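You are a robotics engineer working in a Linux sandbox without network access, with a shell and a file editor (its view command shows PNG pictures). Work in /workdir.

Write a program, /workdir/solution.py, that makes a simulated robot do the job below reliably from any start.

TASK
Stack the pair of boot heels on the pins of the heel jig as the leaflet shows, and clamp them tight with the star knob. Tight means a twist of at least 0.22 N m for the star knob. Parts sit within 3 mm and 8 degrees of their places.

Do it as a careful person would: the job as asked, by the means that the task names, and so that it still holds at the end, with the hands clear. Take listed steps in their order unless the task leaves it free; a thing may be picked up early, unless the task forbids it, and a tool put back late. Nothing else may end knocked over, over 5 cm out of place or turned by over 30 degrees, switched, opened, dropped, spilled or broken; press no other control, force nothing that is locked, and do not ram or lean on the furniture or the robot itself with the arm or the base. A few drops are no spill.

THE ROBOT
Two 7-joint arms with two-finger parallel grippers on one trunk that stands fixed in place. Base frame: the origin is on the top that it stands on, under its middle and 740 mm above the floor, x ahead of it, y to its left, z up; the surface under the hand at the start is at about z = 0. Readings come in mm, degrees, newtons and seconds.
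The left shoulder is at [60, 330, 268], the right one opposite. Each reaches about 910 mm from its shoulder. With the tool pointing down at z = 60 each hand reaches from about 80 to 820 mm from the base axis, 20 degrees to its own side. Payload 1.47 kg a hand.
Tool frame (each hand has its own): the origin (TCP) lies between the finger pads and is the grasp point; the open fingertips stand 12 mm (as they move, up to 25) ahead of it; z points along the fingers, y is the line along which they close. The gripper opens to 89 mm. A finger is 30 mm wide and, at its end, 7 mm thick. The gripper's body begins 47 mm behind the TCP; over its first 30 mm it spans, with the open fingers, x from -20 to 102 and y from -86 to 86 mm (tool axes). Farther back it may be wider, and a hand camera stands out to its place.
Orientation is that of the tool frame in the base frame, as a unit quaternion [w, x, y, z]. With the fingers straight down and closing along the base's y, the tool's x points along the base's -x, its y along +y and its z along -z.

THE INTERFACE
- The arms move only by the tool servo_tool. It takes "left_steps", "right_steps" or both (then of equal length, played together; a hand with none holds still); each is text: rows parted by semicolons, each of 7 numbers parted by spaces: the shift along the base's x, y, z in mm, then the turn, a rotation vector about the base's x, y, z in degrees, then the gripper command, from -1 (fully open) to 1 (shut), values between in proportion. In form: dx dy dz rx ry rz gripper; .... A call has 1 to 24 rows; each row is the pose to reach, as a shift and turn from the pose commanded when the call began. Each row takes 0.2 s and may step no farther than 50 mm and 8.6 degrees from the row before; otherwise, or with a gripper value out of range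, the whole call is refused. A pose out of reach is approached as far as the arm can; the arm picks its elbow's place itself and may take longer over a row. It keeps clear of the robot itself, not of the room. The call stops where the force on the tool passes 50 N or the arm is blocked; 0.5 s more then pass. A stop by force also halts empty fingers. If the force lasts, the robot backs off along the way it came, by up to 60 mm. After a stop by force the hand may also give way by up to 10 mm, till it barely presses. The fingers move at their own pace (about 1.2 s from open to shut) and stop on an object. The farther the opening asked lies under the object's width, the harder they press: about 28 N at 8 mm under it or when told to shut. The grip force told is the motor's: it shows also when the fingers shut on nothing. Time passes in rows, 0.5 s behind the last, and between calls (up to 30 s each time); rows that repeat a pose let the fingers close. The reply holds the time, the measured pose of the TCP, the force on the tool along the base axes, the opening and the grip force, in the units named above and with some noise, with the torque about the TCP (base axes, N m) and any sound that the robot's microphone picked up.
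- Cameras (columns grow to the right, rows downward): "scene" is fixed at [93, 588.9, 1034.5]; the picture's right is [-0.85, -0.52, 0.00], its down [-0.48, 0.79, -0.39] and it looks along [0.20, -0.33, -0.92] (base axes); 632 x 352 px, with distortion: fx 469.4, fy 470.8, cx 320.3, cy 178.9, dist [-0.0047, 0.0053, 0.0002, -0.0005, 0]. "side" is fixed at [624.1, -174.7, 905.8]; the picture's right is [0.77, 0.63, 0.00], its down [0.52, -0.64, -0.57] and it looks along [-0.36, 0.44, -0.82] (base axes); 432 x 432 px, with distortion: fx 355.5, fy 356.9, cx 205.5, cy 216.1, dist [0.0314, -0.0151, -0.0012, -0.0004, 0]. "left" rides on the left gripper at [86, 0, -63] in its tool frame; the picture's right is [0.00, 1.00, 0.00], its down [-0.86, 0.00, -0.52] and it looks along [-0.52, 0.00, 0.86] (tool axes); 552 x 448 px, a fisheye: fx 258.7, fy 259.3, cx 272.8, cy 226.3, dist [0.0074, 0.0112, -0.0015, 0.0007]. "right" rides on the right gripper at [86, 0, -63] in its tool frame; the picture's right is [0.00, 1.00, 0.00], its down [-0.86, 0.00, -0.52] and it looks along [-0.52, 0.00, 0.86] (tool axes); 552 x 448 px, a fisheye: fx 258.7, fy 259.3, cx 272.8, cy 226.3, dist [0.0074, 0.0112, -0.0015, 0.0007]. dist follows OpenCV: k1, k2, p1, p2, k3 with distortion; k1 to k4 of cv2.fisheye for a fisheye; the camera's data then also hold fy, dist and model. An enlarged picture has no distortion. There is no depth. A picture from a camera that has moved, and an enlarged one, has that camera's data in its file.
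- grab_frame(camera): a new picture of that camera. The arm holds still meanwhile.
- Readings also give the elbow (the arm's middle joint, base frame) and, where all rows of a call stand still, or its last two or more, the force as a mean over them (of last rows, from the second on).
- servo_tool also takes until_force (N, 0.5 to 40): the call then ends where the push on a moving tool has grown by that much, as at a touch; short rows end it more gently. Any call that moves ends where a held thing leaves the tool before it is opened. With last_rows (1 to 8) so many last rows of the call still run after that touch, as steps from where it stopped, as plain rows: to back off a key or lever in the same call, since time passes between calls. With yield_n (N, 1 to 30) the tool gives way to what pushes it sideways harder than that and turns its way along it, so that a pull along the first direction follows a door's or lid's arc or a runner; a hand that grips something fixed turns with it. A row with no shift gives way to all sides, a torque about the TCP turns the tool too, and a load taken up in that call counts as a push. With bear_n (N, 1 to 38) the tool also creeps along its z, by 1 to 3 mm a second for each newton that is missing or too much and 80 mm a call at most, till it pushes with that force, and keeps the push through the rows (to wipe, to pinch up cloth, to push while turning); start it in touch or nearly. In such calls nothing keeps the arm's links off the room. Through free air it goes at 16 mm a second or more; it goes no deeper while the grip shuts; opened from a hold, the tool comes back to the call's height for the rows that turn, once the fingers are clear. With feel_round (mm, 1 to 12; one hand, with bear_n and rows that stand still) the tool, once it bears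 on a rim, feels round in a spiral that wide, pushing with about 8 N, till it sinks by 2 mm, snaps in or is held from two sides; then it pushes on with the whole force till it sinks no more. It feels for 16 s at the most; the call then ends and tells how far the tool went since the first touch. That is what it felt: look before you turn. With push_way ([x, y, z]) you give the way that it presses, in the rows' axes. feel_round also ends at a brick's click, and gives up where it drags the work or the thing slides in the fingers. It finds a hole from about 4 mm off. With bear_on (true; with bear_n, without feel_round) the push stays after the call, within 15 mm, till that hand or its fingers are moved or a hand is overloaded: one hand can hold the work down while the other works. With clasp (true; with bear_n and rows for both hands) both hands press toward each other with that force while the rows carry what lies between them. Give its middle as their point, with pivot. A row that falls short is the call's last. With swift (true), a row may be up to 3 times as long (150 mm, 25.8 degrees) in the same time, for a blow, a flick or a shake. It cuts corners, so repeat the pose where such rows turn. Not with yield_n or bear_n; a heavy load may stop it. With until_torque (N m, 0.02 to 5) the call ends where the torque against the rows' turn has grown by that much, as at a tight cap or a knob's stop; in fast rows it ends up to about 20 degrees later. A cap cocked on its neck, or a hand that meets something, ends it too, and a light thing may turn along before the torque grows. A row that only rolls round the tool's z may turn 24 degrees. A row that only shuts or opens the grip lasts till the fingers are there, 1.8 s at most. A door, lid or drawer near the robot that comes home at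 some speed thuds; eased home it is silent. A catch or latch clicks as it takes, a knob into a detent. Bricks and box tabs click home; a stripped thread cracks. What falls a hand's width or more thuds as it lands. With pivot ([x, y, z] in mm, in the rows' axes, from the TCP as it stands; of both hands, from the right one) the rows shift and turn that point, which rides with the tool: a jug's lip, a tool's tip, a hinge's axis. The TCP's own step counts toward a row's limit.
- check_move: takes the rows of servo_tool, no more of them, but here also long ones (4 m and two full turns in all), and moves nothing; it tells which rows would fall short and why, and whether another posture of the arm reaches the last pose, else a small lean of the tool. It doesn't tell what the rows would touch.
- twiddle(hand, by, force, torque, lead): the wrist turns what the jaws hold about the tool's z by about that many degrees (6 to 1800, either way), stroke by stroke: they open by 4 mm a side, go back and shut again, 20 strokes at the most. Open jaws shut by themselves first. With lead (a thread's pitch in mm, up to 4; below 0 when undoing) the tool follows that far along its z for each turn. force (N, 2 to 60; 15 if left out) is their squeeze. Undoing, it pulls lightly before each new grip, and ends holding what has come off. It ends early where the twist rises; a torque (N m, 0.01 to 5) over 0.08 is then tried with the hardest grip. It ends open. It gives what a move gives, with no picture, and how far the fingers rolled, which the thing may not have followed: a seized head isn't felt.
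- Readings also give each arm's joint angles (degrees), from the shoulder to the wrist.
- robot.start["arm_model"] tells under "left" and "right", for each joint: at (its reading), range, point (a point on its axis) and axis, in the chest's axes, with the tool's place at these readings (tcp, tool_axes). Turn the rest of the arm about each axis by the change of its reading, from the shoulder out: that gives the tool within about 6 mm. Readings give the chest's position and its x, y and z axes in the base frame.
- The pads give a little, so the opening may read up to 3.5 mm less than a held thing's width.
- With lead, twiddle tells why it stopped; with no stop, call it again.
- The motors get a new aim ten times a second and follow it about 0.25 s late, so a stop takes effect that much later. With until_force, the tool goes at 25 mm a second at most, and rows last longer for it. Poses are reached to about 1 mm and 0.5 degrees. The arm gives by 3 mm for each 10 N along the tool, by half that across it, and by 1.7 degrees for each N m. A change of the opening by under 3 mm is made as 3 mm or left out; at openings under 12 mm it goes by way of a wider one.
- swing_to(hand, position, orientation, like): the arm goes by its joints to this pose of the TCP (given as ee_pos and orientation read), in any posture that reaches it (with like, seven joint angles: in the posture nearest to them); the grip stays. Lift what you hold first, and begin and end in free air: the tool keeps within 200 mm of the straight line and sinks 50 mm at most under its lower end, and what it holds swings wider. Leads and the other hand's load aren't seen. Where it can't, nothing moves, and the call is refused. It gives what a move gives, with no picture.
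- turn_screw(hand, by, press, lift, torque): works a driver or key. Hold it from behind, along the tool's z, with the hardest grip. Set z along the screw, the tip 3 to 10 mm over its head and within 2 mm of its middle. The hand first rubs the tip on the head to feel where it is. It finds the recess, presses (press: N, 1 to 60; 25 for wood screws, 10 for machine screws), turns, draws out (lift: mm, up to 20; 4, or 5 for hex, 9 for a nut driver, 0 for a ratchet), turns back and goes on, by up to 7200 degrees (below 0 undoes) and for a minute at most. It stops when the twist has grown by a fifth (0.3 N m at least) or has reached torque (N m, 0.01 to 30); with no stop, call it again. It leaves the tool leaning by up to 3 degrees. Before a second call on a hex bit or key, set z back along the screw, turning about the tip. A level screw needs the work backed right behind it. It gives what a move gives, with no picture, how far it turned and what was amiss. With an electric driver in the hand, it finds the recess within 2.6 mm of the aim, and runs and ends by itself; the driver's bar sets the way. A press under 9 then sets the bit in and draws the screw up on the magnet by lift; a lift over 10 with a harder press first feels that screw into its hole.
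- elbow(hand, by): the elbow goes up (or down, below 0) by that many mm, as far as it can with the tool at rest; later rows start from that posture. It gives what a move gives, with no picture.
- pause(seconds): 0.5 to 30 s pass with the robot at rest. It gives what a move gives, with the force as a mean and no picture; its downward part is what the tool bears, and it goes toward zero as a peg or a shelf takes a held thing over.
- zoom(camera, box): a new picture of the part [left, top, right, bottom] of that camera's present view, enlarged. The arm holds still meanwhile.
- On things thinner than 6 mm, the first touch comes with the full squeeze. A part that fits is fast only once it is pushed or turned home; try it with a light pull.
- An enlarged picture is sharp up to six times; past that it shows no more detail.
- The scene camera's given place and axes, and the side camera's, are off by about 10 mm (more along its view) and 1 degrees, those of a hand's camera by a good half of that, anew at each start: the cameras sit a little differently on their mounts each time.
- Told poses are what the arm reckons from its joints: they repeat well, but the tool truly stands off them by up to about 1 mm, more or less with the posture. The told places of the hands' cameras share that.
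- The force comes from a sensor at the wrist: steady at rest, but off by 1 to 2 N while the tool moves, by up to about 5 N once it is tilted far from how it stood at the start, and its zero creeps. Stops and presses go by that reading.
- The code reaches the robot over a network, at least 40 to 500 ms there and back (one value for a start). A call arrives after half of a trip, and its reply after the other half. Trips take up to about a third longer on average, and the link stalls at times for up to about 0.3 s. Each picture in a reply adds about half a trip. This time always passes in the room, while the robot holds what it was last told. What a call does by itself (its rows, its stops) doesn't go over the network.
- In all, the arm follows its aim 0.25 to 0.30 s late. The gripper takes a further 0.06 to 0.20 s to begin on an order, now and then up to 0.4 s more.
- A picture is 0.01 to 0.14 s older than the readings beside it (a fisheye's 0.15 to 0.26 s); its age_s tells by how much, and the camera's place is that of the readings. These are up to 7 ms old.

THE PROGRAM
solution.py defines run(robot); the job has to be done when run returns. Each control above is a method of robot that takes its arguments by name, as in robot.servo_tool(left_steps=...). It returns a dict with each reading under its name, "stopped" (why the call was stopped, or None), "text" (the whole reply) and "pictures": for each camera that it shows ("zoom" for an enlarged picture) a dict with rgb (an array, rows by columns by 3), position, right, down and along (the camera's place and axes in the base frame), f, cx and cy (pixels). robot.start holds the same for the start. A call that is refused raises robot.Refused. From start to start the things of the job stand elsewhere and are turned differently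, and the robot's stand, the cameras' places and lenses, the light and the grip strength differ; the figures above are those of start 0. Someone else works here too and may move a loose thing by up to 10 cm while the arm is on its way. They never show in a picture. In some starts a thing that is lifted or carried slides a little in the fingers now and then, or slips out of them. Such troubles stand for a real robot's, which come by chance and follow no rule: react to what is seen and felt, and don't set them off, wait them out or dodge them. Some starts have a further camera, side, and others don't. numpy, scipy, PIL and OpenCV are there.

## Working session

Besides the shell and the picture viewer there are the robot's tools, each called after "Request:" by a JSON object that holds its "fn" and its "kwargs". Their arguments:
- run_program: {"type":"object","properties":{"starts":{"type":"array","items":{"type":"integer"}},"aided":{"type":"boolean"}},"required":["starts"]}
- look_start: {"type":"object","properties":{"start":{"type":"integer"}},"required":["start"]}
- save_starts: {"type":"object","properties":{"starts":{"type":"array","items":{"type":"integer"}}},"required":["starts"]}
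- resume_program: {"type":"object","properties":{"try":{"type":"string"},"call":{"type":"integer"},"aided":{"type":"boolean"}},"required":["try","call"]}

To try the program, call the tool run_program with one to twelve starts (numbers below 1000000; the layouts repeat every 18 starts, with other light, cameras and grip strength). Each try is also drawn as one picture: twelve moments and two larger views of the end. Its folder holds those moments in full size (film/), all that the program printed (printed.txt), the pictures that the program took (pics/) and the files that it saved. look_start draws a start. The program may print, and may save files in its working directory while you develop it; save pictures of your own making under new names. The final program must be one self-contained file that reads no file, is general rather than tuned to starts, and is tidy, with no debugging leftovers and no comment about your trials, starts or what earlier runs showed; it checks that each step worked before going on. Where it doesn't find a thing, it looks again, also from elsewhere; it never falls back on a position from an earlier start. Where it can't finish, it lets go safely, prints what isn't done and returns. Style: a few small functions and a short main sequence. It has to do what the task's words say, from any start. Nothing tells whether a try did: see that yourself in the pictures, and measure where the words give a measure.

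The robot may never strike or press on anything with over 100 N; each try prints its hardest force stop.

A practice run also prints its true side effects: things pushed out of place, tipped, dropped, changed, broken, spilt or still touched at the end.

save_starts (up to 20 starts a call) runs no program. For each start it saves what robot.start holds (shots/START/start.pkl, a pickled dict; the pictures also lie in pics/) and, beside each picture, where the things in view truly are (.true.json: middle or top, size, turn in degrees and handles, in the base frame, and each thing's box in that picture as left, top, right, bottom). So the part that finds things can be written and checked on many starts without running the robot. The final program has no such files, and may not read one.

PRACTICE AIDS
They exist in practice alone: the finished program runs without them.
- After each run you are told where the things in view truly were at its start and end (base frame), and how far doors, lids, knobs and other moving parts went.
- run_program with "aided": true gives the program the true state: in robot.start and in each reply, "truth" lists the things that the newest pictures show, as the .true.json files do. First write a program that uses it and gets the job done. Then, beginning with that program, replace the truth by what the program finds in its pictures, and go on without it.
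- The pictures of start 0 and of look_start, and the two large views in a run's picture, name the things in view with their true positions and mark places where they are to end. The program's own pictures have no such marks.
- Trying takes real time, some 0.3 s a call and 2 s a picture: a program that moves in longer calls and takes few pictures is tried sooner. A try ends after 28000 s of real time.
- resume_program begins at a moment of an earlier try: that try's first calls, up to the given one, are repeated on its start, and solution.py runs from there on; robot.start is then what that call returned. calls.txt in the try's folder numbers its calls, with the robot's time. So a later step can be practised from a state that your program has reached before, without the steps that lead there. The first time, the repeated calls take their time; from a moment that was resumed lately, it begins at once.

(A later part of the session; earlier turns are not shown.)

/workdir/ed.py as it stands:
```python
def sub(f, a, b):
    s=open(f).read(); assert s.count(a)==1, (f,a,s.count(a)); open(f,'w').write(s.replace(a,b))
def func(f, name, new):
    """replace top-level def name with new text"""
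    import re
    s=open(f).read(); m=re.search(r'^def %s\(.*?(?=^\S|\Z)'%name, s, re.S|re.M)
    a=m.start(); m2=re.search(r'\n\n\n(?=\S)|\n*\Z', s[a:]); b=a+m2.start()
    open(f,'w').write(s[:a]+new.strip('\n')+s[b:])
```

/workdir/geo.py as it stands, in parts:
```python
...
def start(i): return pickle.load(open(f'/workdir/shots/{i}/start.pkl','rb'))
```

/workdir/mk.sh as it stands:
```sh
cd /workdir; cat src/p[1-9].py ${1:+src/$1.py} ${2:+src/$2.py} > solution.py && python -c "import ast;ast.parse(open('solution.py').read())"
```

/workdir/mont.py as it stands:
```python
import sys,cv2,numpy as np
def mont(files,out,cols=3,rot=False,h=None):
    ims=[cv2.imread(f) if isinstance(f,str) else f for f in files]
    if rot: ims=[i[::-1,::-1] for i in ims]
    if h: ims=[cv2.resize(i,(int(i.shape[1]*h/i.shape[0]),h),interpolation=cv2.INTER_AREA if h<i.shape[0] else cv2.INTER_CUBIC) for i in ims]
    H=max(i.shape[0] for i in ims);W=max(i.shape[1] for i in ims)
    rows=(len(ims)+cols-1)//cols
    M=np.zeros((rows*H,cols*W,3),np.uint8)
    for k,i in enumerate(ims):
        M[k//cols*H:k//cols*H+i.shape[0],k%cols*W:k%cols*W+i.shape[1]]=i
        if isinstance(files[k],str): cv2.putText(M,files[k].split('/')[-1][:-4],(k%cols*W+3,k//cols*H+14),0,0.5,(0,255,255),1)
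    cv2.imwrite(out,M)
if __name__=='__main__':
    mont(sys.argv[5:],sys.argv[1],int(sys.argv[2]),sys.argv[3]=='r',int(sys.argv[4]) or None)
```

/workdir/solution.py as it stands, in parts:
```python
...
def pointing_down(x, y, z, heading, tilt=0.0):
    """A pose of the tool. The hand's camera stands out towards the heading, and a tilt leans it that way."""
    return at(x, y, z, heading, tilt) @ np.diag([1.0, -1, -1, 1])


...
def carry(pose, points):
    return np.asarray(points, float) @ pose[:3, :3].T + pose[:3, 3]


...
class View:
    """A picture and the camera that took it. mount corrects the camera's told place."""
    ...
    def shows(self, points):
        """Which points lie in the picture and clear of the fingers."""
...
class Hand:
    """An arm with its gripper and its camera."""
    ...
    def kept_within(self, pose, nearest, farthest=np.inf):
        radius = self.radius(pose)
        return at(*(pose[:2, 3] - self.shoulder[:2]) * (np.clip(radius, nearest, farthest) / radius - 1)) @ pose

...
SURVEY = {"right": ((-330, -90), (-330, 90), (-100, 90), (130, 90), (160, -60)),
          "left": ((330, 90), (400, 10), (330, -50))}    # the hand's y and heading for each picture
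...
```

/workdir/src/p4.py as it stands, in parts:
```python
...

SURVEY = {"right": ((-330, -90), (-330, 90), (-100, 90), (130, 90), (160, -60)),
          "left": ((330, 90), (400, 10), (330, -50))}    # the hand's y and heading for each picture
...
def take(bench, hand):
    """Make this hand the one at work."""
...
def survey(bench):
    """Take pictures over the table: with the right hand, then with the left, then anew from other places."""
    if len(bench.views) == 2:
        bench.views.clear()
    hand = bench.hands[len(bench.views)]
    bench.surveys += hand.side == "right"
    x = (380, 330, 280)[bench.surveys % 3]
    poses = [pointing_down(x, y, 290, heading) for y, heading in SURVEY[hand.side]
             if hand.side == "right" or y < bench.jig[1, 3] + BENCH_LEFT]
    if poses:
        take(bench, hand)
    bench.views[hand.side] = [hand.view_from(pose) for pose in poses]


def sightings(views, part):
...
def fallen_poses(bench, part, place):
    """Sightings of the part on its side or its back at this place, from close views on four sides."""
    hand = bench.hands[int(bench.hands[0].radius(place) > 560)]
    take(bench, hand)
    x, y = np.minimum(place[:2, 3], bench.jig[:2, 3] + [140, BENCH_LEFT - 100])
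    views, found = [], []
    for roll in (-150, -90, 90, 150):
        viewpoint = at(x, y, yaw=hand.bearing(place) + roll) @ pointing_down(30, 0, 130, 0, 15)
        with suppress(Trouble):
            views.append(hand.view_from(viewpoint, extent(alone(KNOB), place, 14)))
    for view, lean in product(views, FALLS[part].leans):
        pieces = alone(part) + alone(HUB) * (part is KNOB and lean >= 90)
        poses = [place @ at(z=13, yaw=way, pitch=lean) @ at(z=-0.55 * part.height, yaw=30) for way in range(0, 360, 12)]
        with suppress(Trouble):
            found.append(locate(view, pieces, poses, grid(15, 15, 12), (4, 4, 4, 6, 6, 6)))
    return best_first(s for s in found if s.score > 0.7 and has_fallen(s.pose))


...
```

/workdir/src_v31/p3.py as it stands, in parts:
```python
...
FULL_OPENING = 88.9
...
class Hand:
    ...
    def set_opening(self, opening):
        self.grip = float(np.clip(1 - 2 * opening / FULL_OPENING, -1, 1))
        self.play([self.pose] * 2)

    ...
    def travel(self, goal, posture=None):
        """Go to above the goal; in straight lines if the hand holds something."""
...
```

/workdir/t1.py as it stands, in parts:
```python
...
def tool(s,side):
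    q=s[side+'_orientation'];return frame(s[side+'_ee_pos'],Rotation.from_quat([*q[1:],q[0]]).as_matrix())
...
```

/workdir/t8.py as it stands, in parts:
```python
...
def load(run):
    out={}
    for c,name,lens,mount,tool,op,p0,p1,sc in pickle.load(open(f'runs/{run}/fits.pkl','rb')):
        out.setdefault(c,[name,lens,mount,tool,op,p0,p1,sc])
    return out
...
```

```bash
cd /workdir && python - <<'E'
import pickle,glob,numpy as np
for d in sorted(glob.glob('runs/03[45]_start*')):
    try: L=pickle.load(open(d+'/fits.pkl','rb'))
    except Exception as e: print(d,e); continue
    print(d)
    for name in ('star knob','brass spacer'):
        r=[(round(l[8],2),l[0],int(np.degrees(np.arccos(np.clip(l[7][2,2],-1,1))))) for l in L if l[1]==name and l[7][2,2]<0.75]
        print('  ',name,len(r),[ (float(a),b,c) for a,b,c in sorted(r,reverse=True)[:22]])
E
```

```text
runs/034_start3
   star knob 24 [(0.95, 325, 55), (0.92, 125, 179), (0.91, 162, 179), (0.91, 116, 179), (0.89, 259, 54), (0.89, 159, 179), (0.89, 119, 179), (0.89, 85, 179), (0.89, 79, 179), (0.88, 156, 179), (0.88, 153, 179), (0.88, 88, 179), (0.87, 256, 54), (0.87, 122, 179), (0.86, 82, 179), (0.85, 196, 89), (0.81, 322, 53), (0.81, 193, 90), (0.73, 199, 89), (0.4, 331, 43), (0.36, 328, 178), (0.36, 250, 178)]
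   brass spacer 48 [(0.98, 743, 90), (0.96, 734, 90), (0.78, 739, 89), (0.48, 523, 86), (0.46, 626, 92), (0.46, 482, 82), (0.46, 454, 83), (0.45, 485, 94), (0.44, 725, 93), (0.44, 645, 82), (0.44, 511, 95), (0.43, 611, 82), (0.42, 648, 91), (0.42, 602, 89), (0.42, 532, 90), (0.42, 460, 91), (0.41, 719, 85), (0.41, 605, 94), (0.4, 472, 94), (0.4, 466, 88), (0.39, 729, 90), (0.39, 517, 92)]
runs/034_start5
   star knob 29 [(0.96, 179, 53), (0.95, 382, 54), (0.89, 182, 54), (0.89, 89, 179), (0.89, 86, 179), (0.88, 137, 179), (0.87, 140, 179), (0.84, 379, 54), (0.84, 134, 179), (0.84, 80, 179), (0.83, 331, 179), (0.83, 131, 179), (0.83, 83, 179), (0.82, 337, 179), (0.81, 340, 179), (0.79, 334, 179), (0.43, 127, 90), (0.42, 265, 175), (0.41, 118, 179), (0.4, 388, 176), (0.4, 254, 178), (0.4, 251, 89)]
   brass spacer 16 [(0.48, 548, 96), (0.46, 542, 102), (0.45, 566, 86), (0.44, 560, 90), (0.42, 575, 80), (0.39, 581, 90), (0.39, 557, 89), (0.38, 572, 83), (0.38, 554, 91), (0.37, 578, 94), (0.36, 569, 81), (0.34, 545, 92), (0.22, 536, 78), (0.0, 563, 89), (0.0, 551, 86), (0.0, 539, 85)]
runs/035_start12
   star knob 56 [(0.78, 234, 89), (0.76, 187, 90), (0.75, 272, 89), (0.75, 267, 90), (0.75, 182, 89), (0.75, 149, 90), (0.74, 229, 90), (0.74, 154, 89), (0.74, 144, 89), (0.73, 192, 89), (0.72, 224, 89), (0.71, 262, 89), (0.7, 197, 90), (0.68, 159, 90), (0.66, 239, 90), (0.64, 277, 90), (0.44, 290, 177), (0.42, 312, 177), (0.42, 210, 178), (0.42, 73, 179), (0.41, 252, 176), (0.41, 118, 178)]
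   brass spacer 134 [(0.53, 357, 48), (0.49, 567, 43), (0.48, 486, 86), (0.47, 873, 86), (0.46, 767, 95), (0.45, 651, 92), (0.44, 864, 102), (0.44, 498, 92), (0.44, 426, 78), (0.43, 809, 82), (0.43, 546, 90), (0.43, 531, 101), (0.43, 504, 91), (0.43, 492, 101), (0.43, 384, 79), (0.42, 818, 102), (0.42, 776, 78), (0.42, 691, 79), (0.42, 552, 89), (0.42, 489, 81), (0.41, 721, 93), (0.41, 688, 101)]
runs/035_start16
   star knob 0 []
   brass spacer 0 []
runs/035_start3
   star knob 12 [(0.97, 113, 55), (0.89, 162, 54), (0.89, 153, 53), (0.89, 110, 53), (0.88, 271, 179), (0.87, 261, 179), (0.87, 256, 179), (0.86, 156, 53), (0.84, 119, 54), (0.81, 266, 179), (0.37, 159, 179), (0.35, 116, 48)]
   brass spacer 0 []
runs/035_start8
   star knob 24 [(0.91, 273, 179), (0.89, 352, 179), (0.89, 276, 179), (0.89, 243, 179), (0.89, 197, 179), (0.89, 194, 179), (0.89, 67, 53), (0.88, 378, 179), (0.88, 355, 179), (0.88, 322, 179), (0.88, 299, 179), (0.88, 240, 179), (0.88, 164, 179), (0.87, 375, 179), (0.87, 319, 179), (0.87, 296, 179), (0.87, 220, 179), (0.87, 161, 179), (0.87, 141, 179), (0.86, 217, 179), (0.86, 61, 54), (0.85, 138, 179)]
   brass spacer 0 []
```

```bash
cd /workdir && sed -i 's/if s.score > 0.7 and has_fallen/if s.score > 0.65 and has_fallen/' src/p4.py && sh mk.sh dbg drop && grep -c "0.65 and has_fallen" solution.py
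```

```text
1
```

Request:
{"fn": "run_program", "kwargs": {"starts": [3,12,16,59]}}

```text
start 3: the program ran to its end; ended at 2027 s after 1214 calls; force stops 0; side effects: none; picture: runs/036_start3/film.png
truly, at the start (base frame, mm): rubber top piece middle [340.0, 322.0, 25.0], turned -71.0 degrees; rubber top piece middle [196.0, -300.0, 25.0], turned -89.0 degrees; dark leather lift middle [289.0, 203.0, 24.0], turned -65.0 degrees; dark leather lift middle [200.0, -208.0, 24.0], turned -92.0 degrees; pale leather lift middle [254.0, 288.0, 24.0], turned -68.0 degrees; pale leather lift middle [288.0, -304.0, 24.0], turned -92.0 degrees; fibre seat lift middle [374.0, 237.0, 24.0], turned -68.0 degrees; fibre seat lift middle [291.0, -212.0, 24.0], turned -95.0 degrees; press plate middle [421.0, 41.0, 18.0], turned -86.0 degrees; brass spacer middle [434.0, -108.0, 5.0], turned 105.0 degrees; star knob middle [386.0, -171.0, 14.0], turned 179.0 degrees; heel leaflet middle [581.0, 39.0, 133.0], turned -88.0 degrees; wooden block middle [421.0, 41.0, 7.0], turned -86.0 degrees; lift board middle [314.0, 262.0, 11.0], turned -68.0 degrees
truly, at the end (base frame, mm): rubber top piece middle [319.0, 33.0, 15.0], turned -90.0 degrees; rubber top piece middle [319.0, -53.0, 15.0], turned -90.0 degrees; dark leather lift middle [319.0, 33.0, 22.0], turned -90.0 degrees; dark leather lift middle [319.0, -53.0, 22.0], turned -90.0 degrees; pale leather lift middle [318.0, 33.0, 28.0], turned -90.0 degrees; pale leather lift middle [319.0, -53.0, 28.0], turned -90.0 degrees; fibre seat lift middle [318.0, 34.0, 34.0], turned -90.0 degrees; fibre seat lift middle [319.0, -53.0, 34.0], turned -90.0 degrees; press plate middle [318.0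, -9.0, 41.0], turned -90.0 degrees; brass spacer middle [318.0, -9.0, 50.0], turned -105.0 degrees; star knob middle [290.0, -111.0, 20.0], turned 9.0 degrees
Looking again: test drop.
Looking again: test drop.
Looking again: test drop.
Looking again: the brass spacer is not where it was seen.
Looking again: the brass spacer had fallen over.
Looking again: the brass spacer had fallen over.
Looking again: the brass spacer is not where it was seen.
Looking again: test drop.
Looking again: test drop.
Looking again: test drop.
Looking again: the star knob had fallen over.
Looking again: something is in the way above the star knob.
Looking again: the star knob had fallen over.
Looking again: something is in the way beside the star knob.
Looking again: something is in the way beside the star knob.
Looking again: something is in the way beside the star knob.
Looking again: something is in the way beside the star knob.
Looking again: something is in the way beside the star knob.
Looking again: something is in the way beside the star knob.
Looking again: something is in the way beside the star knob.
Stopped: the star knob could not be put in its place. Still to do: put on the star knob, tighten the star knob.

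start 12: the program ran to its end; ended at 1742 s after 944 calls; force stops 0; side effects: none; picture: runs/036_start12/film.png
truly, at the start (base frame, mm): rubber top piece middle [367.0, 276.0, 25.0], turned -90.0 degrees; rubber top piece middle [258.0, -274.0, 25.0], turned -92.0 degrees; dark leather lift middle [280.0, 179.0, 24.0], turned -84.0 degrees; dark leather lift middle [265.0, -182.0, 24.0], turned -95.0 degrees; pale leather lift middle [275.0, 270.0, 24.0], turned -87.0 degrees; pale leather lift middle [349.0, -281.0, 24.0], turned -95.0 degrees; fibre seat lift middle [372.0, 184.0, 24.0], turned -87.0 degrees; fibre seat lift middle [357.0, -190.0, 24.0], turned -98.0 degrees; press plate middle [421.0, 26.0, 18.0], turned -86.0 degrees; brass spacer middle [535.0, -247.0, 5.0], turned -167.0 degrees; star knob middle [475.0, -322.0, 14.0], turned -144.0 degrees; heel leaflet middle [596.0, 37.0, 133.0], turned -93.0 degrees; wooden block middle [421.0, 26.0, 7.0], turned -86.0 degrees; lift board middle [323.0, 227.0, 11.0], turned -87.0 degrees; lift board middle [307.0, -232.0, 11.0], turned -95.0 degrees; die spring middle [421.0, -402.0, 31.0], turned 90.0 degrees
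truly, at the end (base frame, mm): rubber top piece middle [319.0, 33.0, 15.0], turned -90.0 degrees; rubber top piece middle [319.0, -53.0, 15.0], turned -90.0 degrees; dark leather lift middle [319.0, 33.0, 22.0], turned -90.0 degrees; dark leather lift middle [319.0, -53.0, 22.0], turned -90.0 degrees; pale leather lift middle [318.0, 33.0, 28.0], turned -92.0 degrees; pale leather lift middle [318.0, -53.0, 28.0], turned -90.0 degrees; fibre seat lift middle [318.0, 33.0, 34.0], turned -92.0 degrees; fibre seat lift middle [318.0, -53.0, 34.0], turned -91.0 degrees; press plate middle [318.0, -9.0, 41.0], turned -90.0 degrees; brass spacer middle [318.0, -9.0, 50.0], turned 166.0 degrees; star knob middle [357.0, -114.0, 20.0], turned 0.0 degrees
Looking again: test drop.
Looking again: test drop.
Looking again: test drop.
Looking again: test drop.
Looking again: test drop.
Looking again: test drop.
Looking again: the star knob had fallen over.
Looking again: the star knob had fallen over.
Looking again: the star knob had fallen over.
Looking again: the star knob had fallen over.
Looking again: the star knob had fallen over.
Looking again: the star knob had fallen over.
Looking again: the star knob had fallen over.
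Looking again: the star knob had fallen over.
Looking again: the star knob had fallen over.
Looking again: the star knob had fallen over.
Stopped: the star knob could not be put in its place. Still to do: put on the star knob, tighten the star knob.

start 16: the program ran to its end; ended at 902 s after 622 calls; force stops 0; side effects: none; picture: runs/036_start16/film.png
truly, at the start (base frame, mm): rubber top piece middle [313.0, 256.0, 25.0], turned -122.0 degrees; rubber top piece middle [249.0, -305.0, 25.0], turned -77.0 degrees; dark leather lift middle [188.0, 220.0, 24.0], turned -116.0 degrees; dark leather lift middle [233.0, -214.0, 24.0], turned -80.0 degrees; pale leather lift middle [232.0, 300.0, 24.0], turned -119.0 degrees; pale leather lift middle [339.0, -289.0, 24.0], turned -80.0 degrees; fibre seat lift middle [269.0, 176.0, 24.0], turned -119.0 degrees; fibre seat lift middle [323.0, -198.0, 24.0], turned -83.0 degrees; press plate middle [442.0, 108.0, 18.0], turned -96.0 degrees; brass spacer middle [242.0, -103.0, 5.0], turned 71.0 degrees; star knob middle [438.0, -132.0, 14.0], turned 14.0 degrees; heel leaflet middle [618.0, -29.0, 133.0], turned -93.0 degrees; wooden block middle [442.0, 108.0, 7.0], turned -96.0 degrees; lift board middle [250.0, 238.0, 11.0], turned -119.0 degrees; lift board middle [286.0, -251.0, 11.0], turned -80.0 degrees
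truly, at the end (base frame, mm): rubber top piece middle [318.0, 33.0, 15.0], turned -90.0 degrees; rubber top piece middle [319.0, -53.0, 15.0], turned -90.0 degrees; dark leather lift middle [318.0, 33.0, 22.0], turned -90.0 degrees; dark leather lift middle [319.0, -53.0, 22.0], turned -90.0 degrees; pale leather lift middle [319.0, 33.0, 28.0], turned -90.0 degrees; pale leather lift middle [318.0, -53.0, 28.0], turned -90.0 degrees; fibre seat lift middle [318.0, 33.0, 34.0], turned -90.0 degrees; fibre seat lift middle [318.0, -53.0, 34.0], turned -90.0 degrees; press plate middle [317.0, -10.0, 41.0], turned -90.0 degrees; brass spacer middle [318.0, -9.0, 50.0], turned -162.0 degrees; star knob middle [438.0, -132.0, 14.0], turned 14.0 degrees
Looking again: test drop.
Looking again: test drop.
Looking again: something is in the way beside the brass spacer.
Looking again: test drop.
Looking again: test drop.
Looking again: the brass spacer had fallen over.
Looking again: the brass spacer is not where it was seen.
Stopped: the star knob was not found. Still to do: put on the star knob, tighten the star knob.

start 59: the program ran to its end; ended at 1061 s after 705 calls; force stops 0; side effects: none; picture: runs/036_start59/film.png
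truly, at the start (base frame, mm): rubber top piece middle [303.0, 350.0, 25.0], turned -90.0 degrees; rubber top piece middle [173.0, -207.0, 25.0], turned -82.0 degrees; dark leather lift middle [217.0, 252.0, 24.0], turned -84.0 degrees; dark leather lift middle [164.0, -116.0, 24.0], turned -85.0 degrees; pale leather lift middle [211.0, 344.0, 24.0], turned -87.0 degrees; pale leather lift middle [264.0, -200.0, 24.0], turned -85.0 degrees; fibre seat lift middle [308.0, 258.0, 24.0], turned -87.0 degrees; fibre seat lift middle [256.0, -108.0, 24.0], turned -88.0 degrees; press plate middle [427.0, 119.0, 18.0], turned -112.0 degrees; brass spacer middle [507.0, -156.0, 5.0], turned -145.0 degrees; star knob middle [357.0, -55.0, 14.0], turned 123.0 degrees; wooden block middle [427.0, 119.0, 7.0], turned -112.0 degrees; heel leaflet middle [619.0, 105.0, 133.0], turned -91.0 degrees; lift board middle [259.0, 301.0, 11.0], turned -87.0 degrees; lift board middle [214.0, -158.0, 11.0], turned -85.0 degrees; die spring middle [421.0, -302.0, 31.0], turned 90.0 degrees
truly, at the end (base frame, mm): rubber top piece middle [319.0, 133.0, 16.0], turned -90.0 degrees; rubber top piece middle [319.0, 47.0, 16.0], turned -90.0 degrees; dark leather lift middle [319.0, 133.0, 22.0], turned -90.0 degrees; dark leather lift middle [319.0, 47.0, 22.0], turned -90.0 degrees; pale leather lift middle [318.0, 133.0, 28.0], turned -88.0 degrees; pale leather lift middle [318.0, 47.0, 28.0], turned -90.0 degrees; fibre seat lift middle [317.0, 133.0, 34.0], turned -88.0 degrees; fibre seat lift middle [318.0, 47.0, 34.0], turned -90.0 degrees; press plate middle [414.0, 95.0, 15.0], turned -78.0 degrees; brass spacer middle [507.0, -156.0, 5.0], turned -145.0 degrees; star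 knob middle [357.0, -55.0, 14.0], turned 123.0 degrees
Looking again: test drop.
Looking again: test drop.
Looking again: the right arm stopped: stopped in row 4 (right hand): the held thing left the tool; the commanded pose is now the measured one.
Looking again: something is in the way beside the press plate.
Looking again: something is in the way beside the press plate.
Looking again: something is in the way above the press plate.
Looking again: something is in the way beside the press plate.
Looking again: something is in the way beside the press plate.
Looking again: something is in the way above the press plate.
Looking again: something is in the way beside the press plate.
Looking again: something is in the way beside the press plate.
Looking again: something is in the way above the press plate.
Stopped: the press plate could not be put in its place. Still to do: put on the press plate, put on the brass spacer, put on the star knob, tighten the star knob.
```

```bash
cd /workdir && d=runs/036_start16; tail -42 $d/dbg.txt | cut -c1-170
```

```text
453   625   seated False 0.41 [-0.64 -0.31  0.89  0.16 -0.64  0.09]
463   641 survey ['right']
475   657   FALLEN? [ 200.   -144.12    0.  ] ['0.99 L90 w-3', '0.98 L90 w177', '0.93 L90 w177']
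475   657 FIND brass spacer 0.99 [ 192.99 -145.86   10.79] 87
494   682 cal left [-4.52 -7.58 -4.72  0.43 -0.83 -0.35] [317.81  -9.76] 0.05
497   687   plan left cost 28 w 23.981812110684494 head -3 tilt 90 seat -90
498   692   feel left [-0.19  0.2  -0.24] F [-0.2 -0.2 -0.2]
502   706     stopped: stopped in row 24 (left hand): the force on the tool changed by as much as was asked; the commanded pose now lies on the row's line, as far along a
502   706   feel left [-0.29 -0.98  4.72] F [-0.6  0.4  0.7]
504   709   TURNED
504   709   !! fetch the brass spacer had fallen over
516   731 survey ['right']
516   731 FIND brass spacer 0.87 [ 192.   -134.12    0.  ] 15
519   739   plan right cost 17 w 24 head 75 tilt 0 seat 60
521   740   exam 1.00 [ 192.09 -134.19   -0.74] [ 0.07 -0.09 -0.74  0.    0.   -3.79] lean 0
523   746   feel left [ 0.11 -0.31 -0.41] F [ 0.7  0.2 -0.4]
525   747   !! examine the brass spacer is not where it was seen
525   747   !! grasp the brass spacer is not where it was seen
525   747   !! fetch the brass spacer is not where it was seen
533   758   seated False 0.37 [-0.37 -0.35 -2.66  0.06 -0.69 -1.48]
543   772 survey ['right']
543   772 FIND brass spacer 0.92 [ 256.   -117.72    0.  ] 0
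546   779   plan right cost 0 w 24 head 60 tilt 0 seat 60
548   780   exam 0.99 [ 255.39 -117.99   -0.32] [-0.61 -0.27 -0.32  0.    0.   -0.43] lean 0
549   785   feel left [-0.09  0.39  0.48] F [ 0.6  0.2 -0.2]
551   786   exam 1.00 [ 255.3  -118.03   -0.78] [-0.1  -0.05 -0.46  0.    0.    4.04] lean 0
554   791     stopped: stopped in row 6 (right hand): the force on the tool changed by as much as was asked; the commanded pose now lies on the row's line, as far along a
554   791   feel left [0.   1.03 2.24] F [0.8 0.3 0.4]
556   793   grasp w 23.8
560   798   jig 0.63 [-0.45  0.76  0.24  0.    0.    0.06]
563   800   inhand 0.97 [-0.58  0.32  0.06 -0.01 -0.02 -0.11] w 23.8
568   806   feel left [-0.07 -0.11  0.24] F [ 0.8  0.4 -0.6]
572   810   seated True 0.85 [-0.6   0.96 -0.37 -0.36  0.12  0.25]
577   819 survey ['right', 'left']
588   838 survey ['right']
593   849 survey ['right', 'left']
604   868 survey ['right']
609   878 survey ['right', 'left']
620   896 survey ['right']
620   896   !! find the star knob was not found
620   896   !! fetch the star knob was not found
622   902 END max left elbow 345.1
```

```bash
cd /workdir && d=runs/036_start12; grep -n "DROP star" $d/dbg.txt; awk '/DROP star/{c++} c>=2' $d/dbg.txt | grep -vE "survey|FALLEN.*\[\]" | cut -c1-150 | head -50
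```

```text
165:492   756 DROP star knob rise [ 474.65 -322.71   74.17]
175:532   825 DROP star knob way [ 362.58 -100.47   87.39]
532   825 DROP star knob way [ 362.58 -100.47   87.39]
540   836   seated False 0.25 [-0.23 -0.89 -2.27 -1.09  0.72 -0.9 ]
574   910   FALLEN? [ 362.7 -100.1    0. ] ['0.87 L162 w91', '0.86 L163 w90']
574   910 FIND star knob 0.87 [ 355.21 -119.96   31.43] 70
577   932   plan right cost 29 w 19.98920625028839 head 40 tilt 39 seat 90
578   936     stopped: stopped in row 18 (right hand): the force on the tool changed by as much as was asked; the commanded pose now lies on the row's
578   936   feel left [0.1  0.12 4.84] F [0.7 1.6 1.4]
582   949     stopped: stopped in row 18 (right hand): the force on the tool changed by as much as was asked; the commanded pose now lies on the row's
582   949   feel left [-0.01 -0.25 32.29] F [-0.4  1.3  0.9]
584   952   TURNED
584   952   !! fetch the star knob had fallen over
591   963   seated False 0.21 [ 0.8  -0.71 -1.66  0.15 -0.37  1.97]
613   996   FALLEN? [ 354.6 -140.8    0. ] ['0.84 L171 w162', '0.79 L171 w160', '0.66 L171 w164']
613   996 FIND star knob 0.84 [ 353.16 -119.58   29.18] -108
616  1019   plan right cost 29 w 19.98920625028839 head 42 tilt 23 seat 90
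617  1023   feel left [ 0.7  -0.18 -0.3 ] F [0.8 1.5 1.3]
621  1036     stopped: stopped in row 22 (right hand): the force on the tool changed by as much as was asked; the commanded pose now lies on the row's
621  1036   feel left [-0.16 -0.24 15.79] F [-0.4  1.5  0.2]
623  1040   TURNED
623  1040   !! fetch the star knob had fallen over
630  1050   seated False 0.26 [-1.09 -0.21 -1.25 -0.9  -0.47 -0.86]
652  1087   FALLEN? [ 352.   -112.02    0.  ] ['0.84 L90 w90', '0.83 L90 w90']
652  1087 FIND star knob 0.84 [ 353.11 -130.89   19.43] 180
655  1108   plan right cost 6 w 45.90303074892045 head 90 tilt 90 seat 90
656  1113   feel left [-0.27  0.54  0.2 ] F [ 0.1  0.6 -0.1]
660  1124     stopped: stopped in row 23 (right hand): the force on the tool changed by as much as was asked; the commanded pose now lies on the row's
660  1124   feel left [-0.21  1.1  14.59] F [0.  1.5 0.3]
662  1127   TURNED
662  1127   !! fetch the star knob had fallen over
669  1138   seated False 0.28 [-0.42 -1.04 -3.84  0.45  0.42 -0.45]
691  1173   FALLEN? [ 356.   -113.51    0.  ] ['0.87 L90 w79', '0.82 L90 w79']
691  1173 FIND star knob 0.87 [ 351.08 -129.86   19.41] 169
694  1193   plan right cost 5 w 45.90303074892045 head 79 tilt 90 seat 90
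695  1198   feel left [ 0.22 -0.61 -0.39] F [0.  0.7 0. ]
699  1210     stopped: stopped in row 23 (right hand): the force on the tool changed by as much as was asked; the commanded pose now lies on the row's
699  1210   feel left [-0.68  0.47 13.69] F [-0.4  1.6  0. ]
701  1213   TURNED
701  1213   !! fetch the star knob had fallen over
708  1224   seated False 0.26 [ 0.16  0.14 -0.55  0.71  0.19  3.56]
730  1260   FALLEN? [ 356.   -136.43    0.  ] ['0.84 L54 w77']
730  1260 FIND star knob 0.84 [ 347.62 -138.12    8.25] 123
733  1280   plan right cost 5 w 45.90303074892045 head 77 tilt 54 seat 90
734  1285   feel left [0.43 0.65 0.44] F [-0.1  0.8 -0.1]
738  1297     stopped: stopped in row 22 (right hand): the force on the tool changed by as much as was asked; the commanded pose now lies on the row's
738  1297   feel left [ 0.28  0.63 18.99] F [0.1 1.  1.6]
740  1300   TURNED
740  1300   !! fetch the star knob had fallen over
747  1311   seated False 0.26 [-0.33 -0.27 -2.12 -0.24  0.59 -0.41]
769  1346   FALLEN? [ 348.   -113.32    0.  ] ['0.85 L90 w87', '0.85 L90 w87']
769  1346 FIND star knob 0.85 [ 349.32 -128.5    19.37] 177
```

```bash
cd /workdir && d=runs/036_start16; ls $d/pics | tail -44 | tr '\n' ' '; grep -E "survey|FIND|cal " $d/dbg.txt | cut -c1-110 | head -40; cat t11.py
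```

```text
625_zoom.json 625_zoom.png 628_left.json 628_left.png 630_left.json 630_left.png 633_right.json 633_right.png 635_right.json 635_right.png 637_right.json 637_right.png 639_right.json 639_right.png 642_right.json 642_right.png 645_left.json 645_left.png 647_left.json 647_left.png 650_right.json 650_right.png 652_right.json 652_right.png 654_right.json 654_right.png 656_right.json 656_right.png 658_right.json 658_right.png 661_left.json 661_left.png 663_left.json 663_left.png 667_right.json 667_right.png 669_right.json 669_right.png 671_right.json 671_right.png 673_right.json 673_right.png 675_right.json 675_right.png  11    23 survey ['right']
 26    45 cal right [ 0.65  5.42  1.31 -0.6  -0.38  0.32] [318.9   -8.57] -0.12
 26    45 FIND rubber top piece 1.04 [ 250.   -301.92   21.  ] 14
 55    85 FIND rubber top piece 1.05 [314.   257.08  21.  ] -31
 82   119 FIND dark leather lift 0.90 [ 234.   -212.09   21.  ] 9
112   156 FIND dark leather lift 0.92 [192.   222.89  21.  ] -24
141   193 FIND pale leather lift 1.04 [ 340.   -288.09   21.  ] 9
169   229 FIND pale leather lift 0.92 [234.   302.89  21.  ] -27
197   266 FIND fibre seat lift 0.98 [ 324.   -195.92   21.  ] 5
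230   305 FIND fibre seat lift 0.99 [270.   177.08  21.  ] -30
264   349 FIND press plate 1.00 [442.   111.08  14.  ] 83
297   398 survey ['right']
297   398 FIND press plate 0.99 [442.   109.69  14.  ] 83
333   454 survey ['right']
333   454 FIND press plate 0.90 [238.   -16.91  14.  ] 72
371   504 FIND brass spacer 0.94 [ 246.   -114.91    0.  ] 15
395   541 survey ['right']
395   541 FIND brass spacer 0.96 [ 246.   -113.92    0.  ] 15
431   592 survey ['right']
431   592 FIND brass spacer 0.96 [ 190.   -146.02    0.  ] 15
463   641 survey ['right']
475   657 FIND brass spacer 0.99 [ 192.99 -145.86   10.79] 87
494   682 cal left [-4.52 -7.58 -4.72  0.43 -0.83 -0.35] [317.81  -9.76] 0.05
516   731 survey ['right']
516   731 FIND brass spacer 0.87 [ 192.   -134.12    0.  ] 15
543   772 survey ['right']
543   772 FIND brass spacer 0.92 [ 256.   -117.72    0.  ] 0
577   819 survey ['right', 'left']
588   838 survey ['right']
593   849 survey ['right', 'left']
604   868 survey ['right']
609   878 survey ['right', 'left']
620   896 survey ['right']
import pickle,glob,cv2,numpy as np
import solution as S
def V(p):
    lens,mount,tool,op=p
    return S.View(dict(lens,rgb=cv2.imdecode(lens['rgb'],1)),mount,tool,op)
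DATA={f.split('/')[1]:pickle.load(open(f,'rb')) for f in sorted(glob.glob('runs/033_*/fall.pkl'))}
if __name__=='__main__':
    from mont import mont
    ims=[]
    for k,d in DATA.items():
        for n in ('star knob','brass spacer'):
            if n in d and (n=='star knob' or d[n][0]['tilt']>5):
                for p in d[n][1][:4]:
                    im=np.ascontiguousarray(V(p).lens['rgb'][:,:,::-1]); cv2.putText(im,k[4:],(4,40),0,1.5,(0,255,255),3); ims.append(im)
    mont(ims,'v/a.png',8,False,180)
```

```bash
cd /workdir && d=runs/036_start16/pics; python mont.py v/m.png 3 n 380 $d/650_right.png $d/652_right.png $d/654_right.png $d/656_right.png $d/667_right.png $d/669_right.png; cat $d/650_right.json | tr -d ' \n' | cut -c1-600
```

```text
{"position":[330.0,-415.2,352.9],"right":[-1.0,0.0025,0.0022],"down":[0.0033,0.8565,0.5161],"along":[-0.0005,0.5161,-0.8565],"f":258.7,"cx":272.8,"cy":226.3,"fy":259.3,"dist":[0.0074,0.0112,-0.0015,0.0007],"model":"fisheye","age_s":0.222}
```

View /workdir/v/m.png

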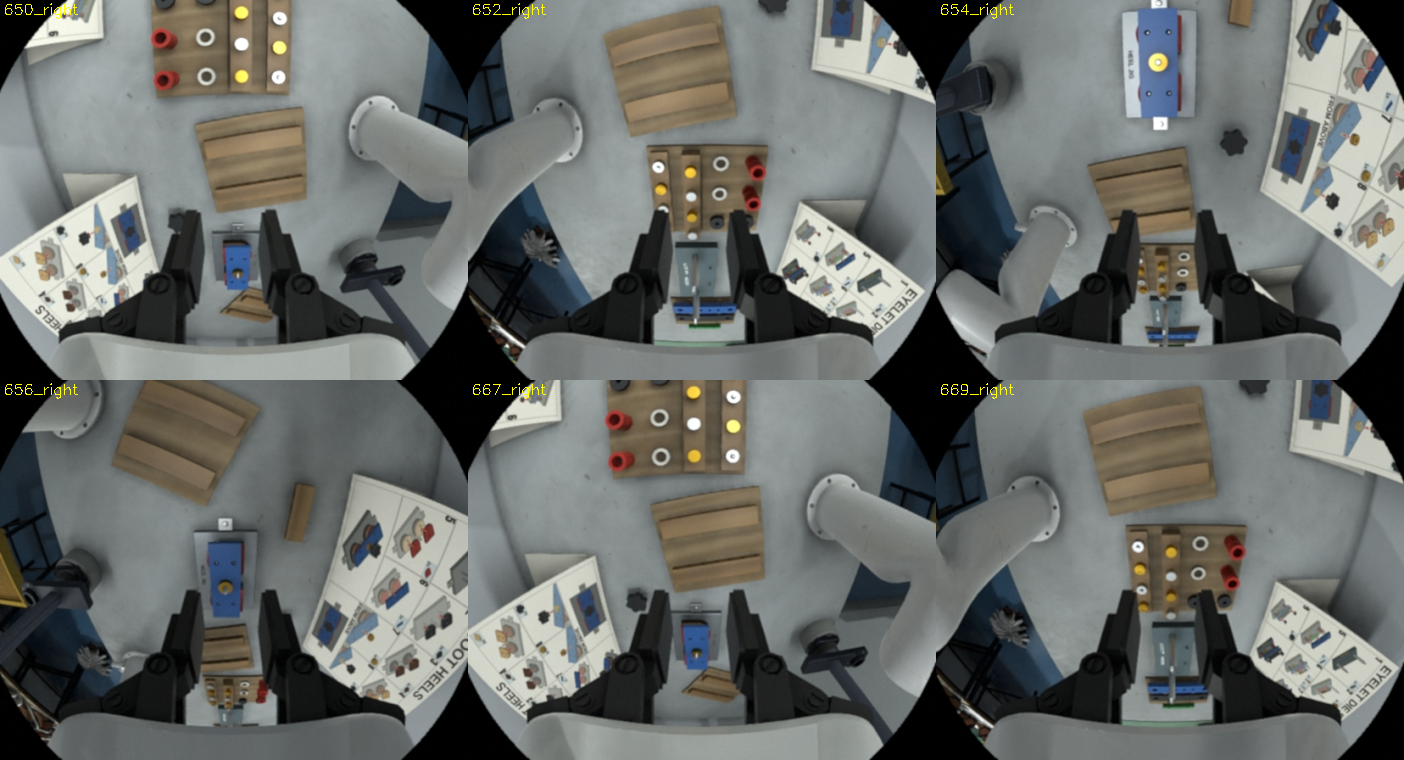

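```bash
cd /workdir && sh mk.sh && cat > t14.py <<'E'
import numpy as np, pickle, cv2
import solution as S
st=pickle.load(open('shots/0/start.pkl','rb'))
class R: start=st
H={s:S.Hand(R,s) for s in ('right','left')}
xs,ys=np.arange(100,581,10),np.arange(-420,481,10)
G=np.dstack([*np.meshgrid(xs,ys),np.full((len(ys),len(xs)),20)]).astype(float)
def cover(side,pose,op,r=24):
    h=H[side]; pose=h.kept_within(pose,250,76+np.sqrt(610**2-(pose[2,3]-21)**2))
    P=S.carry(h.first_view.tool@np.linalg.inv(pose),G)
    v=S.View(st['pictures'][side],np.zeros(6),h.first_view.tool,op)
    ok=np.ones(G.shape[:2],bool)
    for a in range(0,360,45):
        ok&=v.shows(S.carry(h.first_view.tool@np.linalg.inv(pose),G+[r*np.cos(np.radians(a)),r*np.sin(np.radians(a)),0]))
    eye=S.carry(pose,[86,0,-63])
    return ok&(np.linalg.norm(G-eye,axis=2)<520)&(abs(G[...,1]-eye[1])<380)
def draw(n):
    col=np.array([[0,0,0],[0,0,255],[0,255,255],[0,200,0],[0,120,0]],np.uint8)[np.minimum(n,4)]
    im=cv2.resize(col.transpose(1,0,2)[::-1,::-1],None,fx=5,fy=5,interpolation=0)
    for y in (-200,0,200): cv2.line(im,(int((480-y)/2)+2,0),(int((480-y)/2)+2,999),(255,255,255))
    for x in (300,500): cv2.line(im,(0,int((580-x)/2)+2),(999,int((580-x)/2)+2),(255,255,255))
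    return cv2.copyMakeBorder(im,3,3,3,3,0)
if __name__=='__main__':
    rows=[]
    for op in (88.9,31,0):
        rows.append(np.hstack([draw(sum(cover('right',S.pointing_down(x,y,290,h),op).astype(int) for y,h in S.SURVEY['right'])) for x in (330,280,380)]))
    cv2.imwrite('v/m.png',np.vstack(rows))
E
python t14.py
```

```text
(no output)
```

View /workdir/v/m.png

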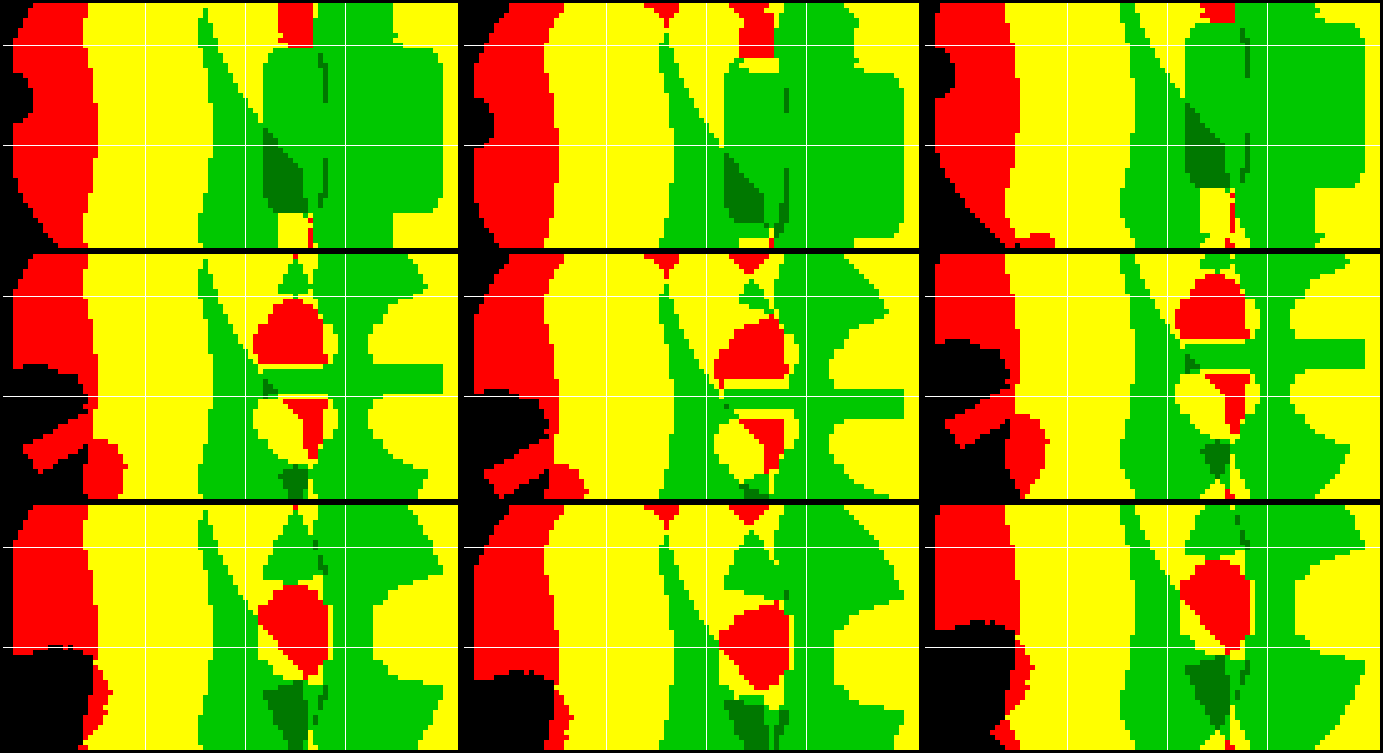

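```bash
cd /workdir && cat > t15.py <<'E'
from t14 import *
rows=[]
for sv in ([(-330,-90),(-330,90),(-100,-90),(-100,90),(130,90),(160,-60)],
           [(-330,-90),(-330,90),(-60,-90),(-60,90),(160,90),(200,-60)],):
    rows.append(np.hstack([draw(sum(cover('right',S.pointing_down(x,y,290,h),88.9).astype(int) for y,h in sv)) for x in (330,280,380)]))
rows.append(np.hstack([draw(sum(cover(s,S.pointing_down(x,y,290,h),88.9).astype(int) for s in S.SURVEY for y,h in S.SURVEY[s] if y<350)) for x in (330,280,380)]))
cv2.imwrite('v/m.png',np.vstack(rows))
E
python t15.py
```

```text
(no output)
```

View /workdir/v/m.png

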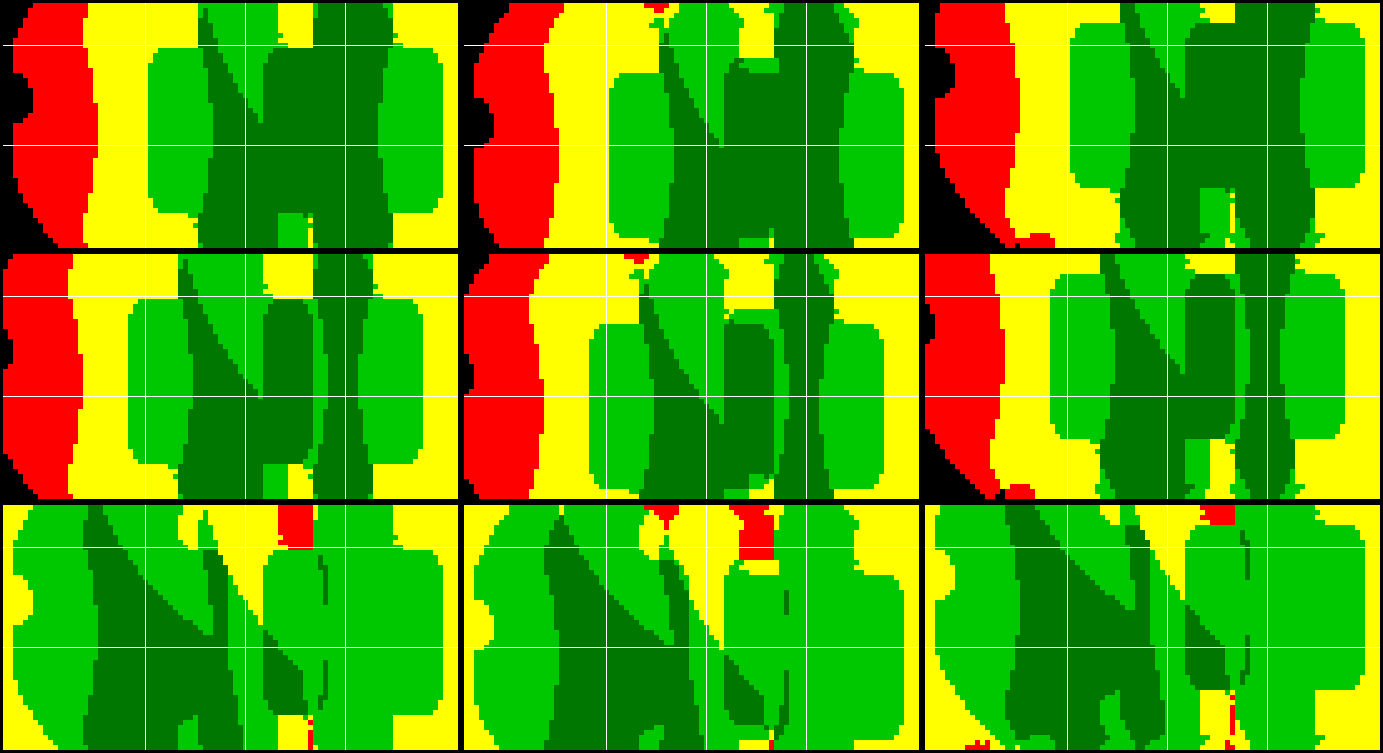

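```bash
cd /workdir && python - <<'E'
from ed import *
sub('src/p4.py','''SURVEY = {"right": ((-330, -90), (-330, 90), (-100, 90), (130, 90), (160, -60)),''','''SURVEY = {"right": ((-100, -90), (-330, -90), (-330, 90), (-100, 90), (130, 90), (160, -60)),''')
sub('src/p4.py','''    if poses:
        take(bench, hand)
''','''    if poses:
        take(bench, hand)
        hand.travel(hand.pose)
        hand.set_opening(FULL_OPENING)
''')
E
d=runs/036_start59; awk '/DROP press/{c++} c>=2' $d/dbg.txt | grep -vE "survey|!! (fetch)|seated" | sed -E 's/stopped in row ([0-9]+).*hand\): /r\1 /' | cut -c1-130 | head -64
```

```text
337   464 DROP press plate rise [416.37  99.62  79.8 ]
356   492 FIND press plate 0.89 [414.    96.25  14.  ] 116
359   501   plan right cost 51 w 52 head 116 tilt 0 seat 90
361   502   exam 0.74 [414.68  96.49  12.66] [ -0.09  -0.71  -1.34 -12.86  -5.86   0.75] lean 14
364   510   plan right cost 76 w 52 head 118 tilt 0 seat 90
366   511   exam 0.92 [414.66  96.85  13.14] [ 0.37 -0.25  0.41  0.27 -0.16 -0.1 ] lean 14
368   516   feel left [ 0.63 -0.5   0.14] F [ 0.1 -0.3 -0.3]
370   517   exam 0.88 [414.54  97.4   13.19] [ 0.55 -0.15 -0.04 -0.16  0.01  0.02] lean 14
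375   524     stopped: r7 the force on the tool changed by as much as was asked; the commanded pose now lies on the row's line, as
375   524   feel left [-0.4  -1.39  7.6 ] F [ 1.3 -0.4  0.3]
377   527   grasp w 51.9
378   528     stopped: r4 the held thing left the tool; the commanded pose is now the measured one
378   528   !! thread_on the right arm stopped: r4 the held thing left the tool; the commanded pose is now the measured one
396   556 FIND press plate 0.95 [416.    94.12  14.  ] 101
399   564   plan right cost 47 w 52 head 101 tilt 0 seat 90
401   565   exam 0.82 [417.01  95.    10.85] [  0.67  -1.16  -3.15 -26.95   0.02   0.45] lean 27
404   577   plan right cost 103 w 52 head -76 tilt 6 seat 90
406   578   exam 0.87 [417.04  94.94  11.63] [-0.06 -0.38  0.69 -0.76  0.06 -0.01] lean 28
408   584   feel left [ 0.12 -0.8   0.8 ] F [ 0.8 -0.9 -0.5]
410   585   exam 0.91 [416.71  95.31  10.95] [ 0.43  0.54 -0.49  0.74 -0.28  0.05] lean 27
412   587     stopped: r3 the force on the tool changed by as much as was asked; the commanded pose now lies on the row's line, as
412   587   feel left [-9.4  -2.12 19.93] F [ 0.6 -1.3  1.6]
412   587   !! grasp something is in the way beside the press plate
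430   615 FIND press plate 0.92 [414.    96.66  14.  ] 101
434   624   plan right cost 109 w 52 head 101 tilt 0 seat 90
436   625   exam 0.84 [417.2   95.28  10.71] [ -1.97  -2.88  -3.29 -27.03   0.04   0.47] lean 27
441   636   plan right cost 145 w 52 head 101 tilt 0 seat 90
443   637   exam 0.79 [417.85  95.11  11.64] [-0.29 -0.96  0.55  1.7  -0.41 -0.16] lean 25
445   644   feel left [ 0.41 -0.17 -0.14] F [ 0.2 -0.3 -0.4]
447   645   exam 0.89 [417.66  95.61  11.05] [ 0.52  0.34 -0.49 -1.61  0.29  0.03] lean 27
452   651     stopped: r5 the force on the tool changed by as much as was asked; the commanded pose now lies on the row's line, as
452   651   feel left [-6.14 -0.97 12.33] F [ 0.  -1.   0.8]
452   651   !! grasp something is in the way beside the press plate
470   677 FIND press plate 0.92 [416.    95.83  14.  ] 101
473   684   plan right cost 141 w 52 head 101 tilt 0 seat 90
475   685   exam 0.93 [417.02  94.68  10.83] [ -1.32  -0.79  -3.17 -26.77   0.07   0.49] lean 27
478   691   plan right cost 176 w 52 head 101 tilt 0 seat 90
480   692   exam 0.88 [417.42  95.16  11.49] [ 0.39 -0.73  0.37  0.   -0.21 -0.07] lean 27
482   698     stopped: r18 the force on the tool changed by as much as was asked; the commanded pose now lies on the row's line, a
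482   698   feel left [2.84 0.31 7.7 ] F [3.  0.2 0.7]
482   698   !! grasp something is in the way above the press plate
501   723 FIND press plate 0.95 [414.    94.05  14.  ] 101
504   731   plan right cost 200 w 52 head 101 tilt 0 seat 90
506   732   exam 0.82 [417.23  95.05  11.14] [  0.36  -3.36  -2.86 -26.98  -0.01   0.46] lean 27
509   744   plan right cost 253 w 52 head -76 tilt 6 seat 90
511   746   exam 0.87 [417.33  95.    11.46] [-0.07 -0.22  0.24 -0.67  0.09 -0.04] lean 28
513   751   feel left [ 0.41 -0.56  0.46] F [-0.1 -0.3 -0.7]
515   752   exam 0.92 [416.83  95.47  10.83] [ 0.57  0.64 -0.37  0.77 -0.21  0.05] lean 27
520   758     stopped: r4 the force on the tool changed by as much as was asked; the commanded pose now lies on the row's line, as
520   758   feel left [-8.32 -2.19 19.23] F [ 0.9 -0.8  0.9]
520   758   !! grasp something is in the way beside the press plate
538   787 FIND press plate 0.92 [412.    96.47  14.  ] 101
542   796   plan right cost 259 w 52 head 101 tilt 0 seat 90
544   797   exam 0.84 [417.27  95.1   10.69] [ -2.34  -4.91  -3.31 -27.02   0.09   0.45] lean 27
549   808   plan right cost 292 w 52 head 101 tilt 0 seat 90
551   810   exam 0.79 [417.81  95.33  11.25] [ 0.11 -0.77  0.24  0.61 -0.24  0.13] lean 26
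553   816   feel left [-0.51  0.26 -0.17] F [ 0.  -0.5 -0.6]
555   817   exam 0.90 [417.5   95.57  11.2 ] [ 0.3   0.25  0.07 -0.61 -0.03 -0.24] lean 27
560   824     stopped: r6 the force on the tool changed by as much as was asked; the commanded pose now lies on the row's line, as
560   824   feel left [-5.84 -0.72 12.37] F [-0.5 -0.8  0.7]
560   824   !! grasp something is in the way beside the press plate
578   849 FIND press plate 0.93 [416.    95.44  14.  ] 101
581   857   plan right cost 279 w 52 head 101 tilt 0 seat 90
583   858   exam 0.93 [417.16  94.46  10.88] [ -1.18  -0.95  -3.12 -26.81   0.07   0.51] lean 27
```

```bash
cd /workdir && d=runs/036_start59; e=runs/036_start12; f=runs/036_start3; ls $f/fit_* | tail -4; python mont.py v/m.png 4 n 340 $d/fit_370.jpg $d/fit_401.jpg $d/fit_406.jpg $d/fit_447.jpg $(ls $e/fit_6[4-9]*.jpg | sed -n '2p;4p') $(ls $f/fit_* | tail -5 | head -2)
```

```text
runs/036_start3/fit_956.jpg
runs/036_start3/fit_970.jpg
runs/036_start3/fit_973.jpg
runs/036_start3/fit_995.jpg
```

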